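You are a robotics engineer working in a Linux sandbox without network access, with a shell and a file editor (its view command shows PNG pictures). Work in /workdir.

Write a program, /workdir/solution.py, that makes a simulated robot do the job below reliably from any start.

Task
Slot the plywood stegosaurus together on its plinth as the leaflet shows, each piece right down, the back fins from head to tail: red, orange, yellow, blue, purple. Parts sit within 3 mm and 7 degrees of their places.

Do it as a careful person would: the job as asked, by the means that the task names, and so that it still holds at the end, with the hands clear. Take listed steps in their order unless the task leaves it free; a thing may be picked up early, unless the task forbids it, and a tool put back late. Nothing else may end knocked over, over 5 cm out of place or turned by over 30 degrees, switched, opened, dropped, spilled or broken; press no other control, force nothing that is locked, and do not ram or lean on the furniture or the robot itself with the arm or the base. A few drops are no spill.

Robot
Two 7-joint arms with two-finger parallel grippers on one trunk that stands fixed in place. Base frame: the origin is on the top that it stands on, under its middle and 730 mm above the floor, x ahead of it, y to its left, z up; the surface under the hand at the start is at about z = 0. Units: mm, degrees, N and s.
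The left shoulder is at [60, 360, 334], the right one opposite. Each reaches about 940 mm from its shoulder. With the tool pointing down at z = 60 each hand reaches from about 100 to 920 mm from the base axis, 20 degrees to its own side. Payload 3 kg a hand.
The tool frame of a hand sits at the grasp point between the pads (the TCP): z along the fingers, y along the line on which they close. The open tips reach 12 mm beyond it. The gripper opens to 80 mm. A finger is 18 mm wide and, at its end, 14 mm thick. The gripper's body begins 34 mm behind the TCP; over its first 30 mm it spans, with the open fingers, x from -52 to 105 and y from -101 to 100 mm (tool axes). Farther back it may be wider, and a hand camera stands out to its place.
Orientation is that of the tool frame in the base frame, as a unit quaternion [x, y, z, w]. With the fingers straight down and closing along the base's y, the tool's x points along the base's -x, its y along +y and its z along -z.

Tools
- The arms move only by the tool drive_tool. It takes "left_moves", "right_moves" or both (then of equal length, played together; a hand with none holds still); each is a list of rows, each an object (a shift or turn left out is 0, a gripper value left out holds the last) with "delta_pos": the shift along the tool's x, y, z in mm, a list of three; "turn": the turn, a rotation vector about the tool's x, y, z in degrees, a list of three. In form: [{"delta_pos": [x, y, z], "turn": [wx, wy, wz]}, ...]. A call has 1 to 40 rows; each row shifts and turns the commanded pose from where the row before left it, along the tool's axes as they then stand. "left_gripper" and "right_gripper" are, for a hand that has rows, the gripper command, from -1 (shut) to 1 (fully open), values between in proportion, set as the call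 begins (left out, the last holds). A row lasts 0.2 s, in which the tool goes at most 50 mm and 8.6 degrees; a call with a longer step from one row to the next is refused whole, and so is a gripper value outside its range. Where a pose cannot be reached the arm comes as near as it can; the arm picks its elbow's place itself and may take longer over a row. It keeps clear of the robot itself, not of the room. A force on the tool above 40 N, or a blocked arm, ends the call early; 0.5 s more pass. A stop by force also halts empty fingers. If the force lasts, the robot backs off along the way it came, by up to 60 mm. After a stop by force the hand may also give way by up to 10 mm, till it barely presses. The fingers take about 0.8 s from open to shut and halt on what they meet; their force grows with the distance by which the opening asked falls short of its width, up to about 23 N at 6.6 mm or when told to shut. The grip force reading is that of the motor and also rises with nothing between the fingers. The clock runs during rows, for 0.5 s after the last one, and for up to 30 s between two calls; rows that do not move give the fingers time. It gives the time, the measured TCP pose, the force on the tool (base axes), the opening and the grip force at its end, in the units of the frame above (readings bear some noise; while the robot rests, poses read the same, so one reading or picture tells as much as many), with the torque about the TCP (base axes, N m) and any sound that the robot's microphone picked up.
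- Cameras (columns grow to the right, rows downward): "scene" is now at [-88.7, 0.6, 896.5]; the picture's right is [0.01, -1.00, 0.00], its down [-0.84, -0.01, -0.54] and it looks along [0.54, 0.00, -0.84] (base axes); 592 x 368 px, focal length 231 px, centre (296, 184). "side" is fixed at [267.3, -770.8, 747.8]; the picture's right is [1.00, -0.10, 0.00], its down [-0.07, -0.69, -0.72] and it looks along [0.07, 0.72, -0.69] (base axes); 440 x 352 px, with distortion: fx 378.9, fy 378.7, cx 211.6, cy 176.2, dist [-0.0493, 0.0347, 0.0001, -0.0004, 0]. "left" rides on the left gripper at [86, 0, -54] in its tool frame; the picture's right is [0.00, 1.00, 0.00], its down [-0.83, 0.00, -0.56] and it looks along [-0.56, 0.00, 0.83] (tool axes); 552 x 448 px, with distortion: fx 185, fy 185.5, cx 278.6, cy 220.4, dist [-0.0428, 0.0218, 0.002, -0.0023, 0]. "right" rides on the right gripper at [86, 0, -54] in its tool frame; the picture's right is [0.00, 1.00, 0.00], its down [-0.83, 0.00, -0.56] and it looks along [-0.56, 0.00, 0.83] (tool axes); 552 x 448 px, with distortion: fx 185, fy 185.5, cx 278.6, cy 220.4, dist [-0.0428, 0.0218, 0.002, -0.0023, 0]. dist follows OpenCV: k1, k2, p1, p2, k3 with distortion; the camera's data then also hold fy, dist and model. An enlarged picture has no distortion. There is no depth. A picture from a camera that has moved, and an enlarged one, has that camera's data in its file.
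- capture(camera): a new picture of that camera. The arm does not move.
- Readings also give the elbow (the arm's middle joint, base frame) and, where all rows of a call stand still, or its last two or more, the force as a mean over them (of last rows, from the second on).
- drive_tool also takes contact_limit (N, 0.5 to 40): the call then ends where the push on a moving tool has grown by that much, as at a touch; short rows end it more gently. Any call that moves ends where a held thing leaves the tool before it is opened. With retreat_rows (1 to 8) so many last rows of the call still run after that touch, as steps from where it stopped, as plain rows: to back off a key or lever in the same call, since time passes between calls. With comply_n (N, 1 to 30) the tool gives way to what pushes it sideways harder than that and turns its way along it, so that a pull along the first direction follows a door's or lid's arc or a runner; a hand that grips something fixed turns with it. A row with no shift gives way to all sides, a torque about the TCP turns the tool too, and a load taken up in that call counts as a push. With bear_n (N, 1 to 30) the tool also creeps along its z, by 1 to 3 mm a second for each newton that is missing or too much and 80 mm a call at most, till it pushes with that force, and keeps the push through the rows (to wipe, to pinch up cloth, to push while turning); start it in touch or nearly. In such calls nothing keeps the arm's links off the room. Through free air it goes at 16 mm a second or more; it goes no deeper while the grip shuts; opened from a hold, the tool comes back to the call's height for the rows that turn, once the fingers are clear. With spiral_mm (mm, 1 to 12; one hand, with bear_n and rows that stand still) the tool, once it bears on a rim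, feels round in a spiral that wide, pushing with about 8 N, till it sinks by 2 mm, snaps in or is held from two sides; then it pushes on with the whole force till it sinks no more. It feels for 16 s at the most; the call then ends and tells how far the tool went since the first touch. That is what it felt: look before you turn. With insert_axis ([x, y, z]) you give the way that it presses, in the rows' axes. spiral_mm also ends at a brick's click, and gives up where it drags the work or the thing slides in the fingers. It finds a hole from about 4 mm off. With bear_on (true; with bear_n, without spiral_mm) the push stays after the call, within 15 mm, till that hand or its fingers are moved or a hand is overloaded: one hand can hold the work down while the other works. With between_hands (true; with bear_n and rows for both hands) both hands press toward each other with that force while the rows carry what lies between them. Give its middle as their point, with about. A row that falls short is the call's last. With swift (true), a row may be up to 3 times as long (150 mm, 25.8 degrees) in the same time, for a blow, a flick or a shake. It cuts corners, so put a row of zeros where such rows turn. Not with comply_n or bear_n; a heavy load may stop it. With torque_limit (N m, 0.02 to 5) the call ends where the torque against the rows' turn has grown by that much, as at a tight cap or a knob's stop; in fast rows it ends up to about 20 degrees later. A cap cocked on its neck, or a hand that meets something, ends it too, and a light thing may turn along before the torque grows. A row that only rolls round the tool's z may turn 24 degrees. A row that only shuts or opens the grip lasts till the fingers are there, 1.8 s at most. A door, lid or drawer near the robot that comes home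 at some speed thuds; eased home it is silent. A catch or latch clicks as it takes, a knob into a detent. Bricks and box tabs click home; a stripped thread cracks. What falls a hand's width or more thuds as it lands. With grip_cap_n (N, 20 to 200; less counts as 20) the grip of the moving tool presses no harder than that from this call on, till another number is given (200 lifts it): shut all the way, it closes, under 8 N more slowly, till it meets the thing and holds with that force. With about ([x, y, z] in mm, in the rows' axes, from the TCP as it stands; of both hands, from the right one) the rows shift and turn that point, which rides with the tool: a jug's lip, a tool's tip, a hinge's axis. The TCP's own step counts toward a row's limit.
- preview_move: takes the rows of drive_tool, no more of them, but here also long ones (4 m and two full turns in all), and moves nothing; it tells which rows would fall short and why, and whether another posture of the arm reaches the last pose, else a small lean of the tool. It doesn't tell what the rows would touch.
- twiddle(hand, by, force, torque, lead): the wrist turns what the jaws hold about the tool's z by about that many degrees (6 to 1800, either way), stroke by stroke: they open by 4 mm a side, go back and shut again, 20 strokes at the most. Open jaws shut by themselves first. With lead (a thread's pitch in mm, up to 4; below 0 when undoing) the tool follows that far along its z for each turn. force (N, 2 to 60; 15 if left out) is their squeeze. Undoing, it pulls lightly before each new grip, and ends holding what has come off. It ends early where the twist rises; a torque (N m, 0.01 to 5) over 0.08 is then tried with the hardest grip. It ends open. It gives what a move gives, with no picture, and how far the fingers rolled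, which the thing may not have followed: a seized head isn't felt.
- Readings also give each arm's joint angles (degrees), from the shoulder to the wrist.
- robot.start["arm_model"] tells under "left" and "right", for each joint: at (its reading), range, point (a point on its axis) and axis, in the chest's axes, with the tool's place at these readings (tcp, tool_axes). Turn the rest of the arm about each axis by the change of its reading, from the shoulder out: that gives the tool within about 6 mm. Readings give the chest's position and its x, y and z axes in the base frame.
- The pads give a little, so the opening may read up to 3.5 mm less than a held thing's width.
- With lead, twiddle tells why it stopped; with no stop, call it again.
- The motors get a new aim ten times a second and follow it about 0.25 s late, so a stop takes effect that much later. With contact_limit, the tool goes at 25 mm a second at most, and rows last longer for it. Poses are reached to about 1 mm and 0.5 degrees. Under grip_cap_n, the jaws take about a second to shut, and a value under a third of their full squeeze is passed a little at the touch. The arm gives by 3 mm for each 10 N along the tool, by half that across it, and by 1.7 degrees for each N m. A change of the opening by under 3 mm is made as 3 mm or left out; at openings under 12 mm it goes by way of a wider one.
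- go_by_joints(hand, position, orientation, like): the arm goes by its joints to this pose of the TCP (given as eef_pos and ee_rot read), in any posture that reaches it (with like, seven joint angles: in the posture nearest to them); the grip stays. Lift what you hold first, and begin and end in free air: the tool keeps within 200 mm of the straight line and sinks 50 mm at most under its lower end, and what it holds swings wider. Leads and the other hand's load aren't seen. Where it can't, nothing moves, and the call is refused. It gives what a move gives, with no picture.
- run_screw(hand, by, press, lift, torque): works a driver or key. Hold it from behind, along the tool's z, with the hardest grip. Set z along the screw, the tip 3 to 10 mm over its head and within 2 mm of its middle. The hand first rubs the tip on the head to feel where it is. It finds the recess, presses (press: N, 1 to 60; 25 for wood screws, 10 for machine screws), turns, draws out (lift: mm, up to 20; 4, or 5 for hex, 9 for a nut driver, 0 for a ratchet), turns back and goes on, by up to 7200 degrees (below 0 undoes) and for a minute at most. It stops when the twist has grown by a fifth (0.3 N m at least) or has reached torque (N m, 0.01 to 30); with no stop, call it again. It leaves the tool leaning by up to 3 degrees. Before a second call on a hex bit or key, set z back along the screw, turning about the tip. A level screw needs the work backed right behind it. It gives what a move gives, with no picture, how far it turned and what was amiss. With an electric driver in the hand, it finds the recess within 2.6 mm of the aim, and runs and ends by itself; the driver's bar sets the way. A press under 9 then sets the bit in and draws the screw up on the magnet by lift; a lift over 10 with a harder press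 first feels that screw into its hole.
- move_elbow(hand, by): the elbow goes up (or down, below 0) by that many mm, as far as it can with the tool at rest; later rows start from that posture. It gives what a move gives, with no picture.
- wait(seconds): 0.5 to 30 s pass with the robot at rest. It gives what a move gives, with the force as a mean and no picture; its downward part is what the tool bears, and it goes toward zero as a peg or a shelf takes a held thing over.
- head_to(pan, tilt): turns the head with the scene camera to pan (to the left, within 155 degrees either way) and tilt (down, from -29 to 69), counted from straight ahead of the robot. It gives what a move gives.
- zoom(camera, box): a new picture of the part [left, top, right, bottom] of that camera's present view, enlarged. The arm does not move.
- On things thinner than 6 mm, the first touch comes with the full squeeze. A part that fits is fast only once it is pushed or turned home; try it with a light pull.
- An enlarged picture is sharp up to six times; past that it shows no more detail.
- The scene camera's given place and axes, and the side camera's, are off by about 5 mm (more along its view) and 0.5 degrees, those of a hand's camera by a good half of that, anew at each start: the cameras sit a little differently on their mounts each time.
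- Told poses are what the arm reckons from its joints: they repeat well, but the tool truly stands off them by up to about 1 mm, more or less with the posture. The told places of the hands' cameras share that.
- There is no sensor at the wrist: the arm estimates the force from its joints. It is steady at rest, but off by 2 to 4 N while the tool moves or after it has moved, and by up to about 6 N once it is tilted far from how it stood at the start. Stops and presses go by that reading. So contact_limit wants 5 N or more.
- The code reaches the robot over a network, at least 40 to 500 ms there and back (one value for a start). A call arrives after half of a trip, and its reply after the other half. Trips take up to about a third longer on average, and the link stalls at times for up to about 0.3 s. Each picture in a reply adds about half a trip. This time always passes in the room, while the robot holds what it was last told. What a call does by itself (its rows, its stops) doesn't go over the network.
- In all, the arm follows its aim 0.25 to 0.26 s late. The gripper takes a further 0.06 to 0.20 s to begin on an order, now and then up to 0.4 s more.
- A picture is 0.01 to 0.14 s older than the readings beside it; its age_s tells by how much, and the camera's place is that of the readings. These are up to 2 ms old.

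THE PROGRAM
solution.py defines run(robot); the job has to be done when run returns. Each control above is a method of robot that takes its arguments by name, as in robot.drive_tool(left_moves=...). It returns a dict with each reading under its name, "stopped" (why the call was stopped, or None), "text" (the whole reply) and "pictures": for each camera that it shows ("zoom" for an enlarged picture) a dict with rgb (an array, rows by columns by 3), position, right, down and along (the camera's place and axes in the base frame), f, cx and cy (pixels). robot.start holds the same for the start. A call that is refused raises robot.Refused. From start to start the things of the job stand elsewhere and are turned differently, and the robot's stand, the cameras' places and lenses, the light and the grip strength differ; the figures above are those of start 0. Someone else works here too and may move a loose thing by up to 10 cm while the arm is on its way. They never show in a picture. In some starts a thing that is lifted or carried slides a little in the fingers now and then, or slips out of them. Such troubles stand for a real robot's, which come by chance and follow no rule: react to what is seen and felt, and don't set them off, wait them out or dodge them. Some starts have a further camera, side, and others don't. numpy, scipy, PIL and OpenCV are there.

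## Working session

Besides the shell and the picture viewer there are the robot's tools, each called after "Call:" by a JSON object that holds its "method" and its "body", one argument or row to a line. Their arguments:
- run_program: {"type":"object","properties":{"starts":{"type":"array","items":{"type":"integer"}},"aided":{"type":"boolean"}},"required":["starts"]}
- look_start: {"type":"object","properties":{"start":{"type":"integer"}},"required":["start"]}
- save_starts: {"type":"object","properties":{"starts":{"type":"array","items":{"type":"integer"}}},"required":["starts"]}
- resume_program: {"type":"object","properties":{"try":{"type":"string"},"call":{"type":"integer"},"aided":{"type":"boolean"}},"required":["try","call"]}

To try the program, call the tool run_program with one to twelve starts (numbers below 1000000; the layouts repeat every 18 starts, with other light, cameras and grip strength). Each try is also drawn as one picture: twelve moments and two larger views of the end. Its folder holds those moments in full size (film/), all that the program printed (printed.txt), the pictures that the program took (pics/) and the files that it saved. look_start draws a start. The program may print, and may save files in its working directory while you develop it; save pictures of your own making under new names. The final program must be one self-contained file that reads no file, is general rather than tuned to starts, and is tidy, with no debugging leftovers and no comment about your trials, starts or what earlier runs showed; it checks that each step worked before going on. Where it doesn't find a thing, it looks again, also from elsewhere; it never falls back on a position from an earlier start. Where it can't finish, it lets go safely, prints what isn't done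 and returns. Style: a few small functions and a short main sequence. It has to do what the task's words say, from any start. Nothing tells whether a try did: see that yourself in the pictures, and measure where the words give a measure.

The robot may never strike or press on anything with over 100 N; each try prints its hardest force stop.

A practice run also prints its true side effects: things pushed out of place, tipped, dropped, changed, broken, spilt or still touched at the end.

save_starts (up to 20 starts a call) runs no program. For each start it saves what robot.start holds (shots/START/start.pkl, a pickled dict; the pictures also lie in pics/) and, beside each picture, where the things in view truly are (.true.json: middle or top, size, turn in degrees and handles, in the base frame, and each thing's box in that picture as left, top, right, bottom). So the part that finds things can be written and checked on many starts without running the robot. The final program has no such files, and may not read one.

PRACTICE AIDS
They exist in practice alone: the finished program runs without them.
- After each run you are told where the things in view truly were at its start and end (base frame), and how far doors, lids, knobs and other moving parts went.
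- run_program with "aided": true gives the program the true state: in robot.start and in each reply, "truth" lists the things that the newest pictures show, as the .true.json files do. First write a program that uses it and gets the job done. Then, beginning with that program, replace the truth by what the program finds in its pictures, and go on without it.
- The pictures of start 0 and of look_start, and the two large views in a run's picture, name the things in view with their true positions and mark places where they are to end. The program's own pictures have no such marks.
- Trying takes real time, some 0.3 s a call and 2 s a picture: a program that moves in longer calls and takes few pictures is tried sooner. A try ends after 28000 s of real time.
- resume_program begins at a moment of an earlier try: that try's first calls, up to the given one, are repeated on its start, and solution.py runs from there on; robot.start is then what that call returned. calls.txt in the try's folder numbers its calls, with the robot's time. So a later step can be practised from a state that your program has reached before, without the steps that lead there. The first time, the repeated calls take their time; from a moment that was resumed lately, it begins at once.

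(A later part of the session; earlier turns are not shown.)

```bash
cd /workdir; sed -n 1,420p dev/p4_work.py
```

```text
# ---------------------------------------------------------------- grasps

class Grasp(NamedTuple):
    """The tool in a piece's frame, the width between its pads, and how much the grasp is disliked."""
    tool: np.ndarray
    width: int
    dislike: float

    @property
    def opening(self):
        return min(80, self.width + 11)

    def made(self, pose, tool):
        """The grasp as it comes out with the piece and the tool at these poses; the pads square the piece."""
        amiss = np.concatenate(offset(self.tool, inv(pose) @ tool))
        return self._replace(tool=self.tool @ nudge(amiss * (1, 0, 1, 0, 1, 0)))


PLY = 9


def by_faces(x, z, lean, dislike):
    """Grasps of both faces at x, z, from all round; best is the lean toward +x, with the camera on top."""
    return [Grasp(shift(x, 0, z) @ turn(y=180 + lean + more) @ turn(z=90 - 90 * side), PLY,
                  dislike + min(abs(more) / 10, 8) + 1.5 * (side * (x + lean + more) < 0))
            for more in range(-180, 180, 15) for side in (1, -1)]


def by_edges(x, z, angle, width, dislike):
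    """Pinches across the outline at x, z, for a piece that lies on a face; the tips stop short of that face."""
    across = shift(x, 0, z) @ turn(y=-angle) @ turn(x=-90) @ turn(z=-90)
    return [Grasp(across @ turn(y=face) @ shift(z=0.7 - 13.1 * np.cos(np.radians(abs(tilt) - 43.5))) @ turn(y=tilt)
                  @ turn(z=side), round(width), dislike + abs(tilt) / 8)
            for face in (0, 180) for tilt in (0, 20, -20, 35, -35) for side in (0, 180)]


def spanning(a, b, dislike):
    """The pinch from one point of an outline to another."""
    x, z = np.subtract(b, a)
    return *np.add(a, b) / 2, np.degrees(np.arctan2(z, x)), np.hypot(x, z), dislike


@cache
def grasps(name):
    """All ways to hold a piece at which the hand keeps off it, the best first."""
    if name == 'body':
        faces = [(0, 63, 0, 0), (21, 64, 15, 4), (-21, 64, -15, 4), (63, 50, 30, 8), (-63, 50, -30, 8),
                 (0, 24, 180, 0.5)]
        edges = [(-142, 22, 100, 24, 4), (84.5, 32.5, 74, 69, 20), (-84.5, 32.5, 106, 69, 20)]
    elif 'legs' in name:
        faces = [(0, 72, 0, 0), (9, 73, 25, 0.5), (12, 72, 45, 1.5), (16, 72, 60, 3), (26, 56, 75, 5), (28, 22, 120, 7)]
        edges = [(28.5, 22, 0, 23, 2), (28.5, 10, 0, 23, 3), (0, 74, 90, 50, 8)]
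    else:
        k = FIN_SCALES[name]
        faces = [(20, min(44, 14 + 38 * k), 30, 0), (18, 40, 0, 1), (22, 45, 55, 2), (23 * k, 14 + 24 * k, 75, 4),
                 (0, 22, 0, 6), (12, 9, 135, 7)]
        tip = np.array([28 * k, 14 + 53.7 * k])
        edges = [(0, 5, 0, 39, 2), (24.5 * k, 14 + 28.5 * k, 138, 30 * k, 4), (0, 14 + 22.4 * k, 0, 76.2 * k, 6),
                 spanning((13, 0), tip, 8), spanning((-19, 0), tip, 10)]
    every = [g for face in faces for g in by_faces(*face)] + [g for edge in edges for g in by_edges(*edge)]
    free = [g for g in every if clearance(hand_skin(g.opening), g.tool, [(SOLIDS[name], np.eye(4))], -np.inf) > 3]
    return sorted(free, key=lambda grasp: grasp.dislike)


def base_of(name):
    """The part that takes a piece, and its place on the plinth."""
    return (BODY, SEATS['body']) if name in FIN_SCALES else (PLINTH, np.eye(4))


def both_ways(name, pose):
    return [pose] if name == 'body' else [pose, pose @ turn(z=180)]


def can_share(first, second, margin=4):
    """Whether a second hand can come in along its fingers while the first holds the piece, both in its frame."""
    way = line(second.tool, second.tool @ shift(z=-70))
    return clearance(hand_skin(second.opening), way, hand_parts(first.tool, first.opening), -np.inf).min() > margin


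def meetings(first, second, side):
    """Poses of a piece at which two hands with these grasps come at it from above and from their own sides."""
    a, b = -first.tool[:3, 2], -second.tool[:3, 2]
    level = np.eye(4)
    level[:3, :3] = Rotation.align_vectors([(0, side, 0), (0, 0, 1)], [a - b, a + b + 0.01], [np.inf, 1])[0].as_matrix()
    return [shift(x, 0, 300) @ turn(z=yaw) @ turn(y=roll) @ level @ shift(*-first.tool[:3, 3])
            for x, roll, yaw in product((330, 400), (0, 35, -35, 70, -70), (0, 25, -25))]


def hangings(pose, tool):
    """The same for a piece that dangles from the tool: it is only shifted and turned about the plumb line."""
    return [shift(x, y, tool[2, 3]) @ turn(z=yaw) @ shift(*-tool[:3, 3]) @ pose
            for x, y, yaw in product((330, 400), (-100, 100), range(-90, 91, 30))]


def dangles(name, grasp):
    """Whether the piece swings between the pads: a pinch bears too little twist for the body."""
    return name == 'body' and grasp.width != PLY


def balls_of(solid, pose):
    points = put(pose, solid.patches[::max(1, len(solid.patches) // 24), 0] * (1, 0, 1))
    return np.c_[points, np.full(len(points), 14)]


def grips(arm, grasp):
    return abs(arm.gap - grasp.width) < (3.5 if grasp.width == PLY else 8)


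def sag(name, pose, grasp):
    """How much the piece's weight tends to turn it between the pads."""
    solid, tool = SOLIDS[name], pose @ grasp.tool
    return abs(np.cross(put(pose, solid.middle) - tool[:3, 3], tool[:3, 1])[2]) * solid.radius ** 2 / 1e5


def hoist(name, tool, grasp):
    """The tool's way up with a piece that dangles: it turns along till the piece hangs."""
    if not dangles(name, grasp):
        return []
    (x, _, z), (down_x, _, down_z) = put(inv(grasp.tool), BODY.middle), -tool[2, :3]
    angle = np.arctan2(down_x * z - down_z * x, down_x * x + down_z * z)
    return [raised(tool, (np.hypot(x, z) + 165) * abs(np.sin(a))) @ turn(y=np.degrees(a))
            for a in np.linspace(0, angle, 7)[1:]]


def plinth_in(view, area):
    """The plinth's pose if the view shows it within the area, the head's end of the model to the left."""
    poses = placings(view, PLINTH, np.eye(4), *area, range(-180, 0, 6))
    pose, support = (search(view, PLINTH, poses, (10, 10, 1, 0.3, 0.3, 5), 2) or [(None, 0)])[0]
    log('  plinth seen', pose is not None and six(pose), support)  #D
    return pose if support > 0.52 else None


def sits(name, pose, seat):
    middle = shift(*SOLIDS[name].middle)
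    log('  sits', name, min((np.concatenate(offset(way @ middle, pose @ middle)) for way in both_ways(name, seat)), key=norm))  #D
    return any(near(way @ middle, pose @ middle, 3, 5) for way in both_ways(name, seat))


# ---------------------------------------------------------------- the work

AREA = np.array([(70, -720), (560, 640)])
SWEEP = np.array([(300, -420), (320, -160), (320, 100), (300, 360), (180, -100), (180, 150), (440, -300), (440, 0),
                  (250, -620)])
UPRIGHT = (10, 10, 0.7, 1.5, 1.5, 10)
IN_HAND = (10, 0.5, 10, 0.5, 10, 0.5)
SLIDES = np.array([shift(x, 0, z) @ turn(y=a)
                   for a in range(-60, 61, 4) for x, z in product(range(-39, 40, 3), repeat=2)])
SWINGS = np.array([shift(z=5) @ turn(y=a) @ shift(z=-5) for a in range(-120, 121, 4)])
RELEASE = 16


class Builder:
    def __init__(self, robot):
        self.robot = robot
        self.arms = [Arm(robot, hand) for hand in ('left', 'right')]
        self.cameras = {arm: Camera(robot, arm.hand, arm) for arm in self.arms}
        self.scene = Camera(robot, 'scene')
        self.plinth, self.seated, self.loose, self.racks = None, [], {}, {}
        self.arm, self.held, self.grasp = self.arms[0], None, None
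        self.last_place, self.spoilt, self.refuted, self.lifted = None, [], [], set()
        self.rng = np.random.default_rng(0)

    # -- what is where

    def model(self, but=None):
        """The plinth and what is seated on it."""
        places = {'plinth': (PLINTH, np.eye(4)), **{name: (SOLIDS[name], SEATS[name]) for name in self.seated}}
        return [(solid, self.plinth @ place) for name, (solid, place) in places.items()
                if name != but and self.plinth is not None]

    def strewn(self, but=None):
        """The loose pieces and their racks."""
        return [(SOLIDS[name], pose) for name, pose in self.loose.items() if name != but] + list(self.racks.values())

    def things(self, but=None):
        return self.model(but) + self.strewn(but)

    def hazards(self):
        """The things and, to be safe, each piece of unknown whereabouts as if it stood loosely on its seat."""
        astray = self.lifted - {self.held, *self.loose, *self.seated}
        return self.things() + [(SOLIDS[name], raised(self.plinth @ SEATS[name], 20)) for name in sorted(astray)]

    def load(self):
        return SOLIDS[self.held], self.arm.pose @ inv(self.grasp.tool)

    def above(self, tool, name=None, grasp=None):
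        """The tool's pose raised till the hand, and a piece in that grasp, are well over all things."""
        points = np.r_[hand_skin(80), put(inv(grasp.tool), SOLIDS[name].skin(5))] if grasp else hand_skin(80)
        ceiling = max([115] + [put(pose, solid.corners)[..., 2].max() for solid, pose in self.hazards()])
        return raised(tool, max(0, ceiling + 30 - put(tool, points)[:, 2].min()))

    def room(self, points, but=None):
        """How far each set of points keeps from the other things, the robot and the leaflet, seen from above."""
        taken = cKDTree(np.concatenate([put(pose, solid.skin(9))[:, :2] for solid, pose in self.things(but)]))
        flat = np.asarray(points)[..., :2]
        bases = [norm(flat - arm.base[0, :2], axis=-1) - 120 for arm in self.arms]
        borders = flat[..., 0] - 70, 500 - flat[..., 0], 650 - abs(flat[..., 1])
        return np.min([taken.query(flat)[0], *bases, *borders], 0).min(-1)

    # -- getting about

    def other(self, arm):
        return self.arms[arm is self.arms[0]]

    def planner(self, arm, beside=None):
        """Plans for an arm while the other one is in the posture beside, else at rest."""
        other = self.other(arm)
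        loads = {self.arm: balls_of(SOLIDS[self.held], inv(self.grasp.tool))[::2]} if self.held else {}
        beside = other.balls((other.rest if beside is None else beside)[None], loads.get(other, ()))[0]
        pieces = np.concatenate([MAST[:1]] + [balls_of(*thing) for thing in self.hazards() if thing[0].half < 10])
        steady = arm is self.arm and dangles(self.held, self.grasp)
        return Planner(arm, loads.get(arm, ()), beside, pieces, self.plinth, steady)

    def travel(self, arm, poses, meeting=False, like=None):
        """Takes the tool to the first pose, in a posture from which it can follow the others, if there is one."""
        if any(arm.barred(pose) for pose in (poses[0], poses[-1])[:len(poses)]):
            return False
        planner = self.planner(arm, self.other(arm).posture)
        postures, costs = planner.postures(poses, meeting)
        for _ in range(4):
            if not len(costs):
                break
            goal = postures[np.argmin(costs + 0.6 * abs(postures - (arm.posture if like is None else like)).sum(1))]
            log('travel', arm.hand, poses[0][:3, 3], 'cost', costs.min(), np.degrees(goal).round())  #D
            if planner.go(goal) and arm.reaches(poses):
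                arm.move(poses[0])
                return True
            others = abs(postures - goal).max(1) > 0.35
            postures, costs = postures[others], costs[others]
        return False

    def rise(self, arm):
        goal = self.above(arm.aim, self.held, self.grasp if arm is self.arm else None)
        if not near(arm.aim, goal, 1, 1) and not arm.slide(goal, speed=20):
            arm.slide(goal, speed=5, contact_limit=10)

    def park(self, arm):
        if not near(arm.pose, arm.berth, 10, 10):
            self.rise(arm)
            arm.grip(80)
            self.travel(arm, [arm.berth], like=arm.rest)

    def use(self, arm):
        self.park(self.other(arm))
        self.arm = arm

    def start(self):
        self.robot.head_to(pan=0, tilt=62)
        self.scene.look()
        for arm in self.arms:
            arm.slide(raised(arm.aim, max(0, 370 - arm.aim[2, 3])), gap=80)
        for arm in self.arms:
            self.park(arm)
            self.cameras[arm].calibrate()
            log('calibrated', arm.hand, six(inv(self.cameras[arm].told) @ self.cameras[arm].mount))  #D

    # -- finding things

    def look(self, points=None, blockers=()):
        return self.cameras[self.arm].look(points, blockers)

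    def look_round(self, spot, count, reach):
        """Views of the top within reach of a spot, taken by a hand from up to four places over it."""
        places = [(60, 70), (-70, -60), (60, -70), (-70, 60)][:count]
        box = np.array(list(product((-reach, reach), (-reach, reach), (0, 120)))) + (*spot[:2], 0)
        tours = [(arm, [self.above(shift(spot[0] + x + 1.6 * lean, spot[1] + y, 200) @ turn(y=180 + lean))
                        for x, y in places]) for arm in self.arms for lean in (20, 0, 40, -20)]
        for arm, poses in self.easiest(tours)[:3]:
            self.use(arm)
            if self.travel(arm, poses):
                return [self.look(box, self.model()) for pose in poses if arm.slide(pose)]
        return self.look_from_aside(spot, count, box)

    def look_from_aside(self, spot, count, box):
        """The same where the robot itself is in the way, from wherever a hand gets."""
        poses = [self.above(shift(*spot[:2], 200) @ turn(z=yaw) @ shift(ahead) @ turn(y=190))
                 for yaw in range(0, 360, 30) for ahead in (40, -60, -160)]
        stands, views = [], []
        for arm, (pose,) in self.easiest([(arm, [pose]) for arm in self.arms for pose in poses]):
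            eye = (pose @ self.cameras[arm].mount)[:3, 3]
            if len(stands) < 2 * count and len(views) < count and all(norm(eye - stand) > 90 for stand in stands):
                stands.append(eye)
                self.use(arm)
                if self.travel(arm, [pose]):
                    views.append(self.look(box, self.model()))
        return views

    def easiest(self, tours):
        """Those pairs of an arm and its poses that the arm follows well, the easiest first."""
        costs = [self.planner(arm).cost(poses) + 2 * (arm is not self.arm) for arm, poses in tours]
        return [tours[i] for i in np.argsort(costs, kind='stable') if costs[i] < 40]

    def overview(self, middle):
        """The head's view of a strip across the top."""
        return self.scene.look(list(product((-60, 640), (middle - 310, middle + 310), [40])), self.model())

    def standing(self, view, solid, area, known):
        """The poses at which the view shows such a piece standing in a rack, away from the known ones."""
        poses = placings(view, solid, shift(z=RACK_FLOOR), *area, range(0, 360 if solid is BODY else 180, 6))
        taken, found = [pose for other, pose in known if other is solid], []
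        for _ in range(2 if solid is LEG else 1):
            for other in taken + found:
                poses = poses[norm(poses[:, :2, 3] - other[:2, 3], axis=1) > 30]
            fits = search(view, solid, poses, UPRIGHT, RACK_TOP + 1)[:1]
            if solid is BODY:
                fits += [fit([view], solid, pose @ turn(z=180), UPRIGHT, 10, RACK_TOP + 1) for pose, _ in fits]
            pose, support = max(fits, key=lambda result: result[1], default=(None, 0))
            if (support > 0.72 and abs(pose[2, 3] - RACK_FLOOR) < norm((view.pose - pose)[:3, 3]) / 90
                    and all(norm(pose[:2, 3] - other[:2, 3]) > 30 for other in taken + found)):
                log('  seen', solid.colour, six(pose), support)  #D
                found.append(pose)
        return found

    def take_stock(self, view, area):
        """Notes the plinth and the pieces that stand in their racks within the area."""
        if self.plinth is None:
            self.plinth = plinth_in(view, area)
        for solid in RACKS:
            names = [name for name in SOLIDS if SOLIDS[name] is solid and name not in self.seated]
            for pose in self.standing(view, solid, area, self.model() + self.refuted)[:len(names)] if names else ():
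                name = min(names, key=lambda n: norm(self.loose[n][:3, 3] - pose[:3, 3]) if n in self.loose else 28)
                names.remove(name)
                self.loose[name] = pose
                if name not in self.lifted:
                    self.racks[name] = RACKS[solid], shift(*pose[:2, 3]) @ turn(z=yaw_of(pose))

    def scan(self, spot, count, reach):
        views = self.look_round(spot, count, reach)
        for view in views:
            self.take_stock(view, (spot[:2] + np.array([[-reach], [reach]])).clip(*AREA))
        return views

    def survey(self):
        """Looks over the top from the head, then at each rack from close by, then wherever else something may be."""
        def missing():
            return self.plinth is None or len(self.loose) < len(SOLIDS)

        for middle in (0, 330, -330):
            if missing():
                self.take_stock(self.overview(middle), AREA)
        for group in (FIN_SCALES, ['body'], ['front legs', 'hind legs']):
            if places := [self.loose[name][:2, 3] for name in group if name in self.loose]:
                self.scan(np.mean(places, 0), 1, 190)
        for spot in SWEEP:
            if missing():
                self.scan(spot, 1, 240)
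        if self.plinth is None:
            raise Lost('the plinth is not to be seen')
        self.measure_plinth()

    def measure_plinth(self):
        """Measures the plinth's place from close by, by the body once that sits on it."""
        solid, place = base_of('red' if 'body' in self.seated else 'body')
        spot, spread, yaw = self.plinth[:2, 3], (20, 20, 2, 0.3, 0.3, 3), round(yaw_of(self.plinth))
        for view in self.look_round(spot, 1, 240 if solid is BODY else 190):
            for other, _ in self.model():
                view = view.without(other)
            poses = placings(view, solid, place, spot - 120, spot + 120, range(yaw - 30, yaw + 31, 5))
            guesses = [self.plinth @ place] + [pose for pose, _ in search(view, solid, poses, spread, 2)]
            pose, support = best_of([fit([view], solid, guess, spread, 12, 2) for guess in guesses], [view], solid)
            log('  plinth', six(pose @ inv(place)), support)  #D
            if support > 0.4:
                self.plinth = pose @ inv(place)

    def sightings(self):
        """Views round the place where a piece last was, then of all the top from the head, then from the hands."""
        if self.last_place is not None:
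            yield self.last_place, self.scan(self.last_place[:2], 2, 240)
        for middle in (0, 330, -330):
            self.park(self.arm)
            yield np.array([300, middle]), [self.overview(middle)]
        for spot in SWEEP:
            yield spot, self.scan(spot, 2, 240)

    def find(self, name):
        """Looks for a piece that was moved or dropped."""
        solid = SOLIDS[name]
        for spot, views in self.sightings():
            for view in views:
                view.account_for(self.strewn())
                keep(view, [])  #D
            hints = [hint for view in views for hint in stains(view, solid, spot, self.plinth[1, 3])]
            hints.sort(key=lambda hint: -hint[0])
            log('  hints', [(round(float(a), 2), b[:2].round()) for a, b in hints])  #D
            for _, place in hints[:3]:
                if name not in self.loose and name not in self.seated:
                    self.study(name, place)
            if name in self.loose or name in self.seated:
                return
        raise Lost('it is nowhere to be seen')

    def study(self, name, place):
        """Measures a piece that stands, lies or leans near a place."""
        solid, guesses = SOLIDS[name], [self.plinth @ SEATS[name]]
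        views = self.look_round(place, 4, solid.radius + 40)
        for view in views:
            view.account_for(self.strewn())
            guesses += self.standing(view, solid, (place[:2] - 60, place[:2] + 60), self.things())
        pose, support = tumble(views, solid, place, guesses) if len(views) > 1 else (None, 0)
        if pose is not None: log('  TUMBLE', six(pose), put(pose, solid.middle), support); [keep(v, [(solid, pose)], True) for v in views]  #D
        if support > 0.65 and sits(name, pose, self.seat_in(views, name, 3)[0]):
            self.seated.append(name)
        elif support > 0.65:
            self.loose[name] = pose

    def seat_in(self, views, name, reach):
        """Where the piece has to go, as the views show the part that takes it, and their support."""
        solid, place = base_of(name)
        pose, support = settle([view.without(solid) for view in views], solid, self.plinth @ place,
                               (reach, reach, 2, 0.5, 0.5, 2), reach, around(reach if reach > 3 else 0), 2)
        log('  seat', six(pose @ inv(place)), support)  #D
        return (pose @ inv(place) if support > 0.5 else self.plinth) @ SEATS[name], support

    def verify(self, name, seat, views):
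        """Counts a piece as seated only if the views show it so."""
        solid = SOLIDS[name]
        pose, support = fit([view.without(solid) for view in views], solid, seat, (3,) * 6, 3)
        log('  seated', name, support)  #D
        if support < 0.6 or not sits(name, pose, seat):
```

```bash
cd /workdir; sed -n 420,871p dev/p4_work.py
```

```text
        if support < 0.6 or not sits(name, pose, seat):
            [keep(view.without(solid), [(solid, pose)], True) for view in views]  #D
            log('  AMISS', name)  #D
            self.seated.remove(name)

    def inspect(self):
        """Looks whether all still sits right; the legs are taken to, once the body sits on them."""
        views = self.look_round(self.plinth[:2, 3], 4, 150)
        seats = {name: self.seat_in(views, name, 3)[0] for name in self.seated
                 if SOLIDS[name] is not LEG or 'body' not in self.seated}
        for name, seat in seats.items():
            self.verify(name, seat, views)

    # -- choosing how

    def fits_seat(self, name, grasp, margin):
        """The piece's seats, either way round, at which a hand with this grasp keeps off the other things."""
        seats, others = both_ways(name, self.plinth @ SEATS[name]), self.things(but=name)
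        return [seat for seat in seats if grasp.width == PLY and clearance(
            hand_skin(RELEASE), line(seat @ grasp.tool, raised(seat @ grasp.tool, 90)), others).min() > margin]

    def seatings(self, name, arm, grasp, margin=1.5):
        """Those that the arm reaches, as (cost, seat, the tool's way down), the best first."""
        ways = [(seat, line(self.above(seat @ grasp.tool, name, grasp), seat @ grasp.tool, 4))
                for seat in self.fits_seat(name, grasp, margin)]
        return sorted(((self.planner(arm).cost(way), seat, way) for seat, way in ways), key=lambda seating: seating[0])

    def onward(self, name, arm, grasp):
        """The cost of getting a piece from this grasp to its seat, if need be by way of the other hand."""
        cost = min((seating[0] for seating in self.seatings(name, arm, grasp)), default=np.inf)
        finals = (final._replace(tool=way @ final.tool) for final in grasps(name)[:12]
                  if self.fits_seat(name, final, 1.5) for way in both_ways(name, np.eye(4)))
        return cost if cost < 25 else 25 if any(can_share(grasp, final) for final in finals) else 50

    def way_in(self, name, pose, grasp):
        """The tool's poses high over a piece, before it and at it, if the hand can get in and out with it."""
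        goal, hand, others = pose @ grasp.tool, hand_skin(grasp.opening), self.things(but=name)
        load = put(inv(grasp.tool), SOLIDS[name].skin(5))
        if clearance(hand, goal, others) < 1.5 or any(near(goal, other, 8, 12) for other in self.spoilt):
            return None
        for before in (raised(goal, 45), goal @ shift(z=-60))[grasp.width != PLY:]:
            top = self.above(before, name, grasp)
            out = line(raised(goal, 16), raised(before, 16)) + line(raised(before, 16), top)
            if (clearance(hand, line(before, goal) + line(top, before), self.things()).min() > 1.5
                    and clearance(hand, out, others).min() > 1
                    and clearance(load, out, others).min() > min(-2, clearance(load, goal, others))):
                return top, before, goal

    def options(self, name):
        """Yields the arms, grasps and ways in that take a loose piece, the best first."""
        found = []
        for grasp, pose in product(grasps(name), both_ways(name, self.loose[name])):
            while len(found) > 2 and found[1][0] < grasp.dislike + (25 if len(found) > 30 else 2):
                log('option', name, len(found), [(round(float(o[0]), 1), o[1].hand[0], o[3].width) for o in found[:4]])  #D
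                yield found.pop(0)[1:]
            if way := self.way_in(name, pose, grasp):
                for arm in self.arms:
                    poses = [*line(*way[:2], 3), way[2], *hoist(name, way[2], grasp)]
                    cost = self.planner(arm).cost(poses) + grasp.dislike + (arm is not self.arm)
                    if cost < np.inf:
                        found.append((cost + self.onward(name, arm, grasp), arm, pose, grasp, way))
                found.sort(key=lambda option: option[0])
        log('options', name, len(found), [(round(float(o[0]), 1), o[1].hand[0], o[3].width) for o in found[:6]])  #D
        yield from (option[1:] for option in found)

    # -- picking

    def measure(self, name, pose, reach, least):
        """The loose piece's pose, refined if the hand sees it plainly; it is forgotten if its support is too low."""
        view = self.look(box_round(pose, SOLIDS[name], 10), self.things(but=name))
        seen, support = settle([view], SOLIDS[name], pose, (reach, reach, 1, 1, 1, 1.5), reach + 1, around(1.5 * reach))
        log('  measure', six(seen), support, np.concatenate(offset(pose, seen)))  #D
        if support < least or not near(pose, seen, 11, 6):
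            keep(view, [(SOLIDS[name], seen)], True)  #D
            self.refuted.append((SOLIDS[name], self.loose.pop(name)))
            raise Trouble('it is not where it was seen')
        self.loose[name] = seen if support > 0.6 else pose
        return self.loose[name]

    def approach(self, name):
        """Brings a hand over a loose piece; gives the piece's pose, the grasp and the way in."""
        for arm, pose, grasp, way in islice(self.options(name), 30):
            self.use(arm)
            if self.travel(arm, [*way, *hoist(name, way[-1], grasp)]):
                return pose, grasp, way
            self.park(arm)
        self.shove(name)
        raise Trouble('it had to be shoved into the open')

    def pick(self, name):
        self.last_place = self.loose[name][:3, 3]
        pose, grasp, (top, before, goal) = self.approach(name)
        arm, lead, steps = self.arm, inv(goal) @ before, line(top, before)
        log('  chose', arm.hand, six(pose), six(grasp.tool), grasp.width, (before - goal)[:3, 3])  #D
        free = np.cumprod(clearance(hand_skin(80), steps, self.things()) > 10).sum()
        self.spoilt.append(goal)
        pose = self.measure(name, pose, 4, 0.6)
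        arm.move(shift(*(steps[max(free - 1, 0)] - goal)[:3, 3]) @ pose @ grasp.tool, speed=5, contact_limit=10)
        pose = self.measure(name, pose, 2, 0.08)
        self.close_in(arm, pose @ grasp.tool, lead, grasp)
        self.spoilt.pop()
        self.lifted.add(name)
        self.held, self.grasp = name, grasp.made(self.loose.pop(name), arm.pose)
        self.lift(hoist(name, arm.aim, grasp) or [raised(pose @ grasp.tool @ lead, 16)])

    def lift(self, way_out):
        self.arm.slide(raised(self.arm.aim, 16), speed=4)
        for pose in way_out:
            if not self.arm.slide(pose, speed=12):
                self.arm.slide(pose, speed=5, contact_limit=10)
        self.rise(self.arm)
        self.check_hold()

    def tracks(self, name):
        """Ways to shove a loose piece into the open, as a frame behind it whose x leads there and a length."""
        solid, pose, others, tracks = SOLIDS[name], self.loose[name], self.things(but=name), []
        skin, middle = put(pose, solid.skin(5)), put(pose, solid.patches[:, 0]).mean(0)
        least = min(0, clearance(skin, np.eye(4), others)) - 1.5
        for angle, length in product(range(0, 360, 15), (30, 60, 120)):
            track = shift(*middle[:2], np.clip(middle[2] - 2, 4, 40)) @ turn(z=angle)
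            step, (ahead, aside, _) = shift(*(length * track[:3, 0])), put(inv(track), skin).T
            if clearance(skin, line(np.eye(4), step), others).min() > least:
                lack = max(0, 70 - self.room(put(step, skin), name)) + length / 15
                for off in (0, -18, 18, -36, 36):
                    if aside.min() < off < aside.max():
                        behind = track @ shift(ahead[abs(aside - off) < 15].min() - 20, off)
                        tracks.append((lack + abs(off) + self.rng.uniform(0, 12), behind, length + 8))
        return [track[1:] for track in sorted(tracks, key=lambda track: track[0])]

    def shoves(self, name):
        """The arms and the tool's poses (high, behind the piece, done) for such shoves with the shut fingers."""
        hands = np.array([turn(z=yaw) @ turn(y=180 + lean) @ shift(9 * np.sign(lean), 0, -9.5)
                          for lean, yaw in product((0, 20, -20, 38, 52), range(0, 360, 30))])
        for track, length in self.tracks(name):
            step, tours = shift(*(length * track[:3, 0])), []
            for start in (track @ hands)[clearance(hand_skin(0), track @ hands, self.things()) > 2.5]:
                top = self.above(start)
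                way = line(start, step @ start) + line(step @ start, step @ top)
                if (len(tours) < 12 and clearance(hand_skin(0), line(top, start), self.things()).min() > 2
                        and clearance(hand_skin(0), way, self.things(but=name)).min() > 2):
                    tours += [(arm, [top, start, step @ start]) for arm in self.arms]
            yield from self.easiest(tours)[:2]

    def shove(self, name):
        """Shoves a piece that no hand gets at into the open."""
        for arm, (top, start, end) in islice(self.shoves(name), 8):
            log('SHOVE', name, arm.hand, six(start), (end - start)[:2, 3])  #D
            self.use(arm)
            if self.travel(arm, [top, start, end]):
                arm.grip(0)
                self.last_place = end[:3, 3]
                if arm.slide(raised(start, 12), speed=5, contact_limit=10):
                    arm.steer(raised(start, 12), 1, 1)
                    if arm.slide(start, speed=2, contact_limit=6) and arm.slide(end, speed=5, contact_limit=8):
                        arm.slide(shift(*(-10 * (end - start)[:3, 3] / norm((end - start)[:3, 3]))) @ end)
                    log('  shoved', (arm.pose - end)[:3, 3], arm.force)  #D
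                del self.loose[name]
                return self.rise(arm)
        raise Lost('no hand gets at it')

    @staticmethod
    def close_in(arm, goal, lead, grasp):
        """Brings the open fingers round the piece and shuts them; draws back if that fails."""
        arm.grip(grasp.opening)
        arm.move(goal @ lead, speed=8, contact_limit=10)
        arm.steer(goal @ lead, 0.6, 0.5)
        if arm.slide(goal, speed=5, contact_limit=10):
            if grasp.width != PLY:
                arm.slide(goal @ shift(z=7), speed=1, contact_limit=6)
            arm.grip(0)
        log('  gripped', arm.gap, grasp.width, arm.force, np.concatenate(offset(goal, arm.pose)))  #D
        if not grips(arm, grasp):
            arm.grip(grasp.opening)
            arm.slide(goal @ lead, speed=8)
            raise Trouble('the fingers missed it')

    def check_grip(self):
        if not grips(self.arm, self.grasp):
            raise Trouble('it slipped out of the fingers')

    def slides(self):
        """The poses to which the held piece may have slid or swung between the pads."""
        solid, tool = SOLIDS[self.held], self.arm.pose
        poses = tool @ (SLIDES if self.grasp.width == PLY else SWINGS) @ inv(self.grasp.tool)
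        return poses[solid.distance((inv(poses) @ tool)[:, :3, 3]) < 7] if self.grasp.width == PLY else poses

    def check_hold(self):
        """Measures how the piece sits in the fingers; it counts as having slid only if the picture plainly says so."""
        self.check_grip()
        (solid, pose), by_face = self.load(), self.grasp.width == PLY
        view = self.look(box_round(pose, solid, 20) if by_face or solid is not BODY else None)
        if by_face:
            kept = settle([view], solid, self.load()[1], (2, 0.5, 2, 0.5, 0.15, 0.5), 2, around(1.5, 'xz'))
            others = [settle([view], solid, pose, IN_HAND, 2, around(1.5, 'xz'))
                      for pose, _ in search(view, solid, self.slides(), IN_HAND, rate=band)[:3]]
        else:
            kept = fit([view], solid, self.load()[1], (3,) * 6, 3)
            others = search(view, solid, self.slides(), (3,) * 6)
        pose, support = best_of([kept, *others], [view], solid)
        log('    kept', kept[1], agreement(view, solid, kept[0]), 'best', support, agreement(view, solid, pose), np.concatenate(offset(kept[0], pose)))  #D
        if kept[1] > min(0.8, support - 0.1) and agreement(view, solid, kept[0]) > 0.9 * agreement(view, solid, pose):
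            pose, support = kept
        slid = not near(self.grasp.tool, inv(pose) @ self.arm.pose, 2.5, 2.5)  #D
        log('  SLID' if slid else '  hold', np.concatenate(offset(self.grasp.tool, inv(pose) @ self.arm.pose)), support, self.arm.gap)  #D
        if slid or support < .8: keep(view, [(solid, pose)], True)  #D
        self.note_hold(pose, support > 0.4)

    def check_face(self):
        """Has the other hand look at the held piece's face: edge-on, its turn between the pads shows poorly."""
        self.rise(self.arm)
        arm, (solid, pose) = self.other(self.arm), self.load()
        spot = shift(*pose[:3, 3]) @ shift(0, 330 * arm.side, 150) @ turn(z=-90 * arm.side) @ turn(y=155)
        if self.travel(arm, [spot]):
            view = self.cameras[arm].look(box_round(pose, solid, 30), hand_parts(self.arm.pose, self.arm.gap + 1))
            for pose, support in search(view, solid, self.slides(), IN_HAND)[:1]:
                log('  FACE', np.concatenate(offset(self.grasp.tool, inv(pose) @ self.arm.pose)), support); keep(view, [(solid, pose)], True)  #D
                self.note_hold(pose, support > 0.6)
        self.park(arm)

    def note_hold(self, pose, sure):
        if sure:
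            self.grasp = self.grasp._replace(tool=inv(pose) @ self.arm.pose)

    # -- passing a piece to the other hand

    def passes(self, name, taker):
        """The grasps in which the other hand can take the piece over, and where, the best first."""
        giver, first, seconds = self.arm, self.grasp, []
        for grasp, way in product(grasps(name), both_ways(name, np.eye(4))):
            second = grasp._replace(tool=way @ grasp.tool)
            if len(seconds) < 12 and can_share(first, second):
                seconds.append((second.dislike + self.onward(name, taker, second), second))
        options, hung = [], dangles(name, first) and hangings(self.load()[1], giver.pose)
        for onward, second in sorted(seconds, key=lambda option: option[0]):
            for pose in hung or meetings(first, second, giver.side):
                pose = self.above(pose @ first.tool, name, first) @ inv(first.tool)
                postures, costs = self.planner(giver).postures([pose @ first.tool @ shift(z=z) for z in (0, -80)])
                if costs.min(initial=np.inf) < 15:
                    way = [pose @ second.tool @ shift(z=z) for z in (-120, 0)]
                    cost = self.planner(taker, postures[costs.argmin()]).cost(way, meeting=True)
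                    options.append((onward + costs.min() + cost + sag(name, pose, first), pose, second))
            if any(option[0] < onward + 3 for option in options):
                break
        options.sort(key=lambda option: option[0])
        log('PASSES', name, [round(float(o[0]), 1) for o in sorted(seconds, key=lambda o: o[0])[:5]], [round(float(o[0]), 1) for o in options[:6]])  #D
        return [option[1:] for option in options[:4] if option[0] < np.inf]

    def meet(self, name, taker):
        """Brings the hands together; gives the piece's pose and the grasp in which it is to be taken."""
        for pose, grasp in self.passes(name, taker):
            self.park(taker)
            if self.travel(self.arm, [pose @ self.grasp.tool @ shift(z=z) for z in (0, -80)]):
                self.check_hold()
                pose = self.load()[1]
                way = [pose @ grasp.tool @ shift(z=z) for z in (-120, -60)]
                if can_share(self.grasp, grasp, 1) and self.travel(taker, way, meeting=True):
                    return pose, grasp
        raise Trouble('the hands cannot meet')

    def eye(self, taker, pose, reach):
        """The held piece's pose as the hand that is to take it sees it."""
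        solid = SOLIDS[self.held]
        view = self.cameras[taker].look(box_round(pose, solid, 12), hand_parts(self.arm.pose, self.arm.gap + 1))
        seen, support = fit([view], solid, pose, (reach / 2,) * 3 + (reach,) * 3, reach)
        log('  taker sees', np.concatenate(offset(pose, seen)), support); keep(view, [(solid, seen)], True)  #D
        if support > 0.4:
            return seen
        for seen, support in search(view, solid, self.slides(), (3,) * 6)[:1]:
            log('  SWUNG', np.concatenate(offset(pose, seen)), support); keep(view, [(solid, seen)], True)  #D
            if support > 0.7:
                self.note_hold(seen, True)
                raise Trouble('it has swung in the fingers')
        return pose

    def hand_over(self, name):
        giver, taker = self.arm, self.other(self.arm)
        pose, grasp = self.meet(name, taker)
        log('  meet', six(pose), six(grasp.tool), grasp.width)  #D
        try:
            for back, reach in ((120, 6), (60, 2)):
                taker.move(pose @ grasp.tool @ shift(z=-back), gap=80 if back > 100 else grasp.opening + 10)
                pose = self.eye(taker, pose, reach)
            self.close_in(taker, pose @ grasp.tool, shift(z=-50), grasp)
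        except Trouble:
            taker.slide(pose @ grasp.tool @ shift(z=-120))
            raise
        giver.grip(self.grasp.opening)
        self.arm, self.grasp = taker, grasp.made(pose, taker.pose)
        giver.slide(giver.aim @ shift(z=-80), speed=10)
        taker.slide(taker.aim @ shift(z=-60), speed=10)
        self.park(giver)
        self.check_hold()

    # -- placing

    def carry(self, name):
        """Brings the piece over its seat, by way of the other hand if the grasp does not suit; gives that seat."""
        for _ in range(4):
            self.rise(self.arm)
            for _, seat, way in self.seatings(name, self.arm, self.grasp, -0.5):
                if self.travel(self.arm, way):
                    return seat
            self.hand_over(name)
        raise Trouble('no hand can bring it to its seat')

    def sight(self, name, flip, reach):
        """The piece's seat, from fresh looks at the piece and at the part that takes it."""
        self.check_hold()
        if not self.fits_seat(name, self.grasp, -1):
            raise Trouble('it has slid too far in the fingers')
        solid, place = base_of(name)
        view = self.look(box_round(self.plinth @ place, solid, reach), self.things() + [self.load()])
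        seat, support = self.seat_in([view], name, reach)
        if support < 0.35:
            raise Trouble('its seat is not where it was seen')
        return seat @ flip

    def sink(self, name, goal, depth):
        """Lowers the piece into its slot, working it to and fro if it sticks; tells whether it got right down."""
        arm = self.arm
        arm.steer(raised(goal, depth + 2), 0.35, 0.3)
        arm.slide(raised(arm.aim, -depth - 6), speed=1, contact_limit=5)
        log('  down', arm.pose[2, 3] - goal[2, 3], arm.force)  #D
        self.check_grip()
        if arm.pose[2, 3] - goal[2, 3] >= 3.5:
            pressed = raised(arm.aim, -2)
            for aside in (0, 1.6, -1.6, 0):
                arm.slide(shift(*(aside * self.plinth[:3, 1 if name in FIN_SCALES else 0])) @ pressed, speed=0.4)
            arm.slide(raised(arm.aim, goal[2, 3] - 4 - arm.aim[2, 3]), speed=1, contact_limit=6)
            log('  DOWN2', arm.pose[2, 3] - goal[2, 3], arm.force)  #D
            self.check_grip()
        return arm.pose[2, 3] - goal[2, 3] < 3.5

    def place(self, name):
        flip = inv(self.plinth @ SEATS[name]) @ self.carry(name)
        arm, depth = self.arm, 30 if name in FIN_SCALES else 40 if name == 'body' else 15
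        seat = self.sight(name, flip, 5)
        for attempt, aside in enumerate(((0, 0), (0, 0), (0, 0.5), (0, -0.5), (2, 0), (-2, 0), (0, 1), (0, -1))):
            if name != 'body' and attempt == (1 if name in FIN_SCALES else 3):
                self.check_face()
            arm.move(raised(seat @ self.grasp.tool, depth + 8), speed=5, contact_limit=10)
            seat = self.sight(name, flip, 2)
            goal = seat @ shift(*aside) @ self.grasp.tool
            if self.sink(name, goal, depth):
                break
            arm.move(raised(arm.aim, goal[2, 3] + depth + 4 - arm.aim[2, 3]), speed=4)
        else:
            raise Trouble('it does not go into its slot')
        self.seated.append(name)
        self.let_go()
        views = [self.look(box_round(seat, SOLIDS[name], 10), self.model())
                 for aside in (0, 60) if arm.slide(arm.aim @ shift(y=aside))]
        self.verify(name, seat, views)

    def let_go(self):
        self.arm.grip(max(RELEASE, self.grasp.width + 7))
        self.last_place = self.arm.pose[:3, 3].copy()
        self.held = self.grasp = None
        self.arm.slide(raised(self.arm.aim, 30), speed=6)
        self.rise(self.arm)
        self.arm.grip(80)

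    def set_down(self):
        """Stands the piece that is held on the freest part of the top."""
        points = put(inv(self.grasp.tool), SOLIDS[self.held].skin(9))
        spots = [shift(x, y, 30) @ turn(z=yaw) @ DOWN
                 for x, y, yaw in product(range(200, 420, 40), range(-520, 400, 40), (0, 90))]
        for spot in (spots[i] for i in np.argsort(-self.room([put(spot, points) for spot in spots]))[:100]):
            if self.travel(self.arm, [self.above(spot, self.held, self.grasp), spot]):
                break
        log('SET DOWN', self.arm.pose[:3, 3])  #D
        if grips(self.arm, self.grasp):
            self.arm.slide(raised(self.arm.aim, 15 - self.arm.aim[2, 3]), speed=5, contact_limit=7)
        self.let_go()

    # -- the steps, with what to do when one fails

    def fit_in(self, name):
        """Gets one piece seated, from wherever it is."""
        for base in ['body'] if name in FIN_SCALES else ['front legs', 'hind legs'] if name == 'body' else []:
            if base not in self.seated:
                self.fit_in(base)
        if name not in (self.held, *self.loose, *self.seated):
            self.find(name)
        if name in self.loose:
            self.pick(name)
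        if self.held:
            self.place(name)
        if name not in self.seated:
            raise Trouble('it does not sit right')

    def persist(self, step, *args):
        """Does a step; after a mishap it draws back and begins that step anew."""
        stuck = False
        for attempt in range(14):
            try:
                if attempt:
                    self.draw_back(set_down=stuck)
                    stuck = bool(self.held)
                return step(*args)
            except (Trouble, self.robot.Refused) as trouble:
                log('TROUBLE', *args, trouble, self.arm.pose[:3, 3], self.arm.gap)  #D
                print('Setback', *args, f'- {trouble}')
                last = trouble
        raise Lost(last)

    def draw_back(self, set_down):
        """Gets both hands clear; a piece that is still held is kept unless it is to be set down."""
        self.arm.note(self.robot.wait(seconds=0.5))
        if self.held and not grips(self.arm, self.grasp):
            print('LOST', self.held, self.arm.pose[:3, 3].round())  #D
            self.let_go()
        self.rise(self.arm)
        self.park(self.other(self.arm))
        if not self.held:
            self.arm.grip(80)
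        elif set_down:
            self.set_down()
            self.measure_plinth()
            self.inspect()

    def build(self):
        """Seats the pieces in turn; a fin that cannot be had for now is left till the others are out of the way."""
        for name in SOLIDS:
            try:
                self.persist(self.fit_in, name)
            except Lost as trouble:
                if name not in FIN_SCALES:
                    raise
                print(f'The {name} fin has to wait: {trouble}')
                self.persist(self.finish)
        self.persist(self.inspect)

    def finish(self):
        self.draw_back(set_down=True)
        self.park(self.arm)


def run(robot):
    builder = Builder(robot)
    try:
        builder.persist(builder.start)
        builder.persist(builder.survey)
        for _ in range(3):
            if len(builder.seated) < len(SOLIDS):
                builder.build()
    except Lost as trouble:
        print('Giving up:', trouble)
    with suppress(Lost):
        builder.persist(builder.finish)
    left = [name for name in SOLIDS if name not in builder.seated]
    print('Not seated: ' + ', '.join(left) if left else 'The stegosaurus is built.')
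```

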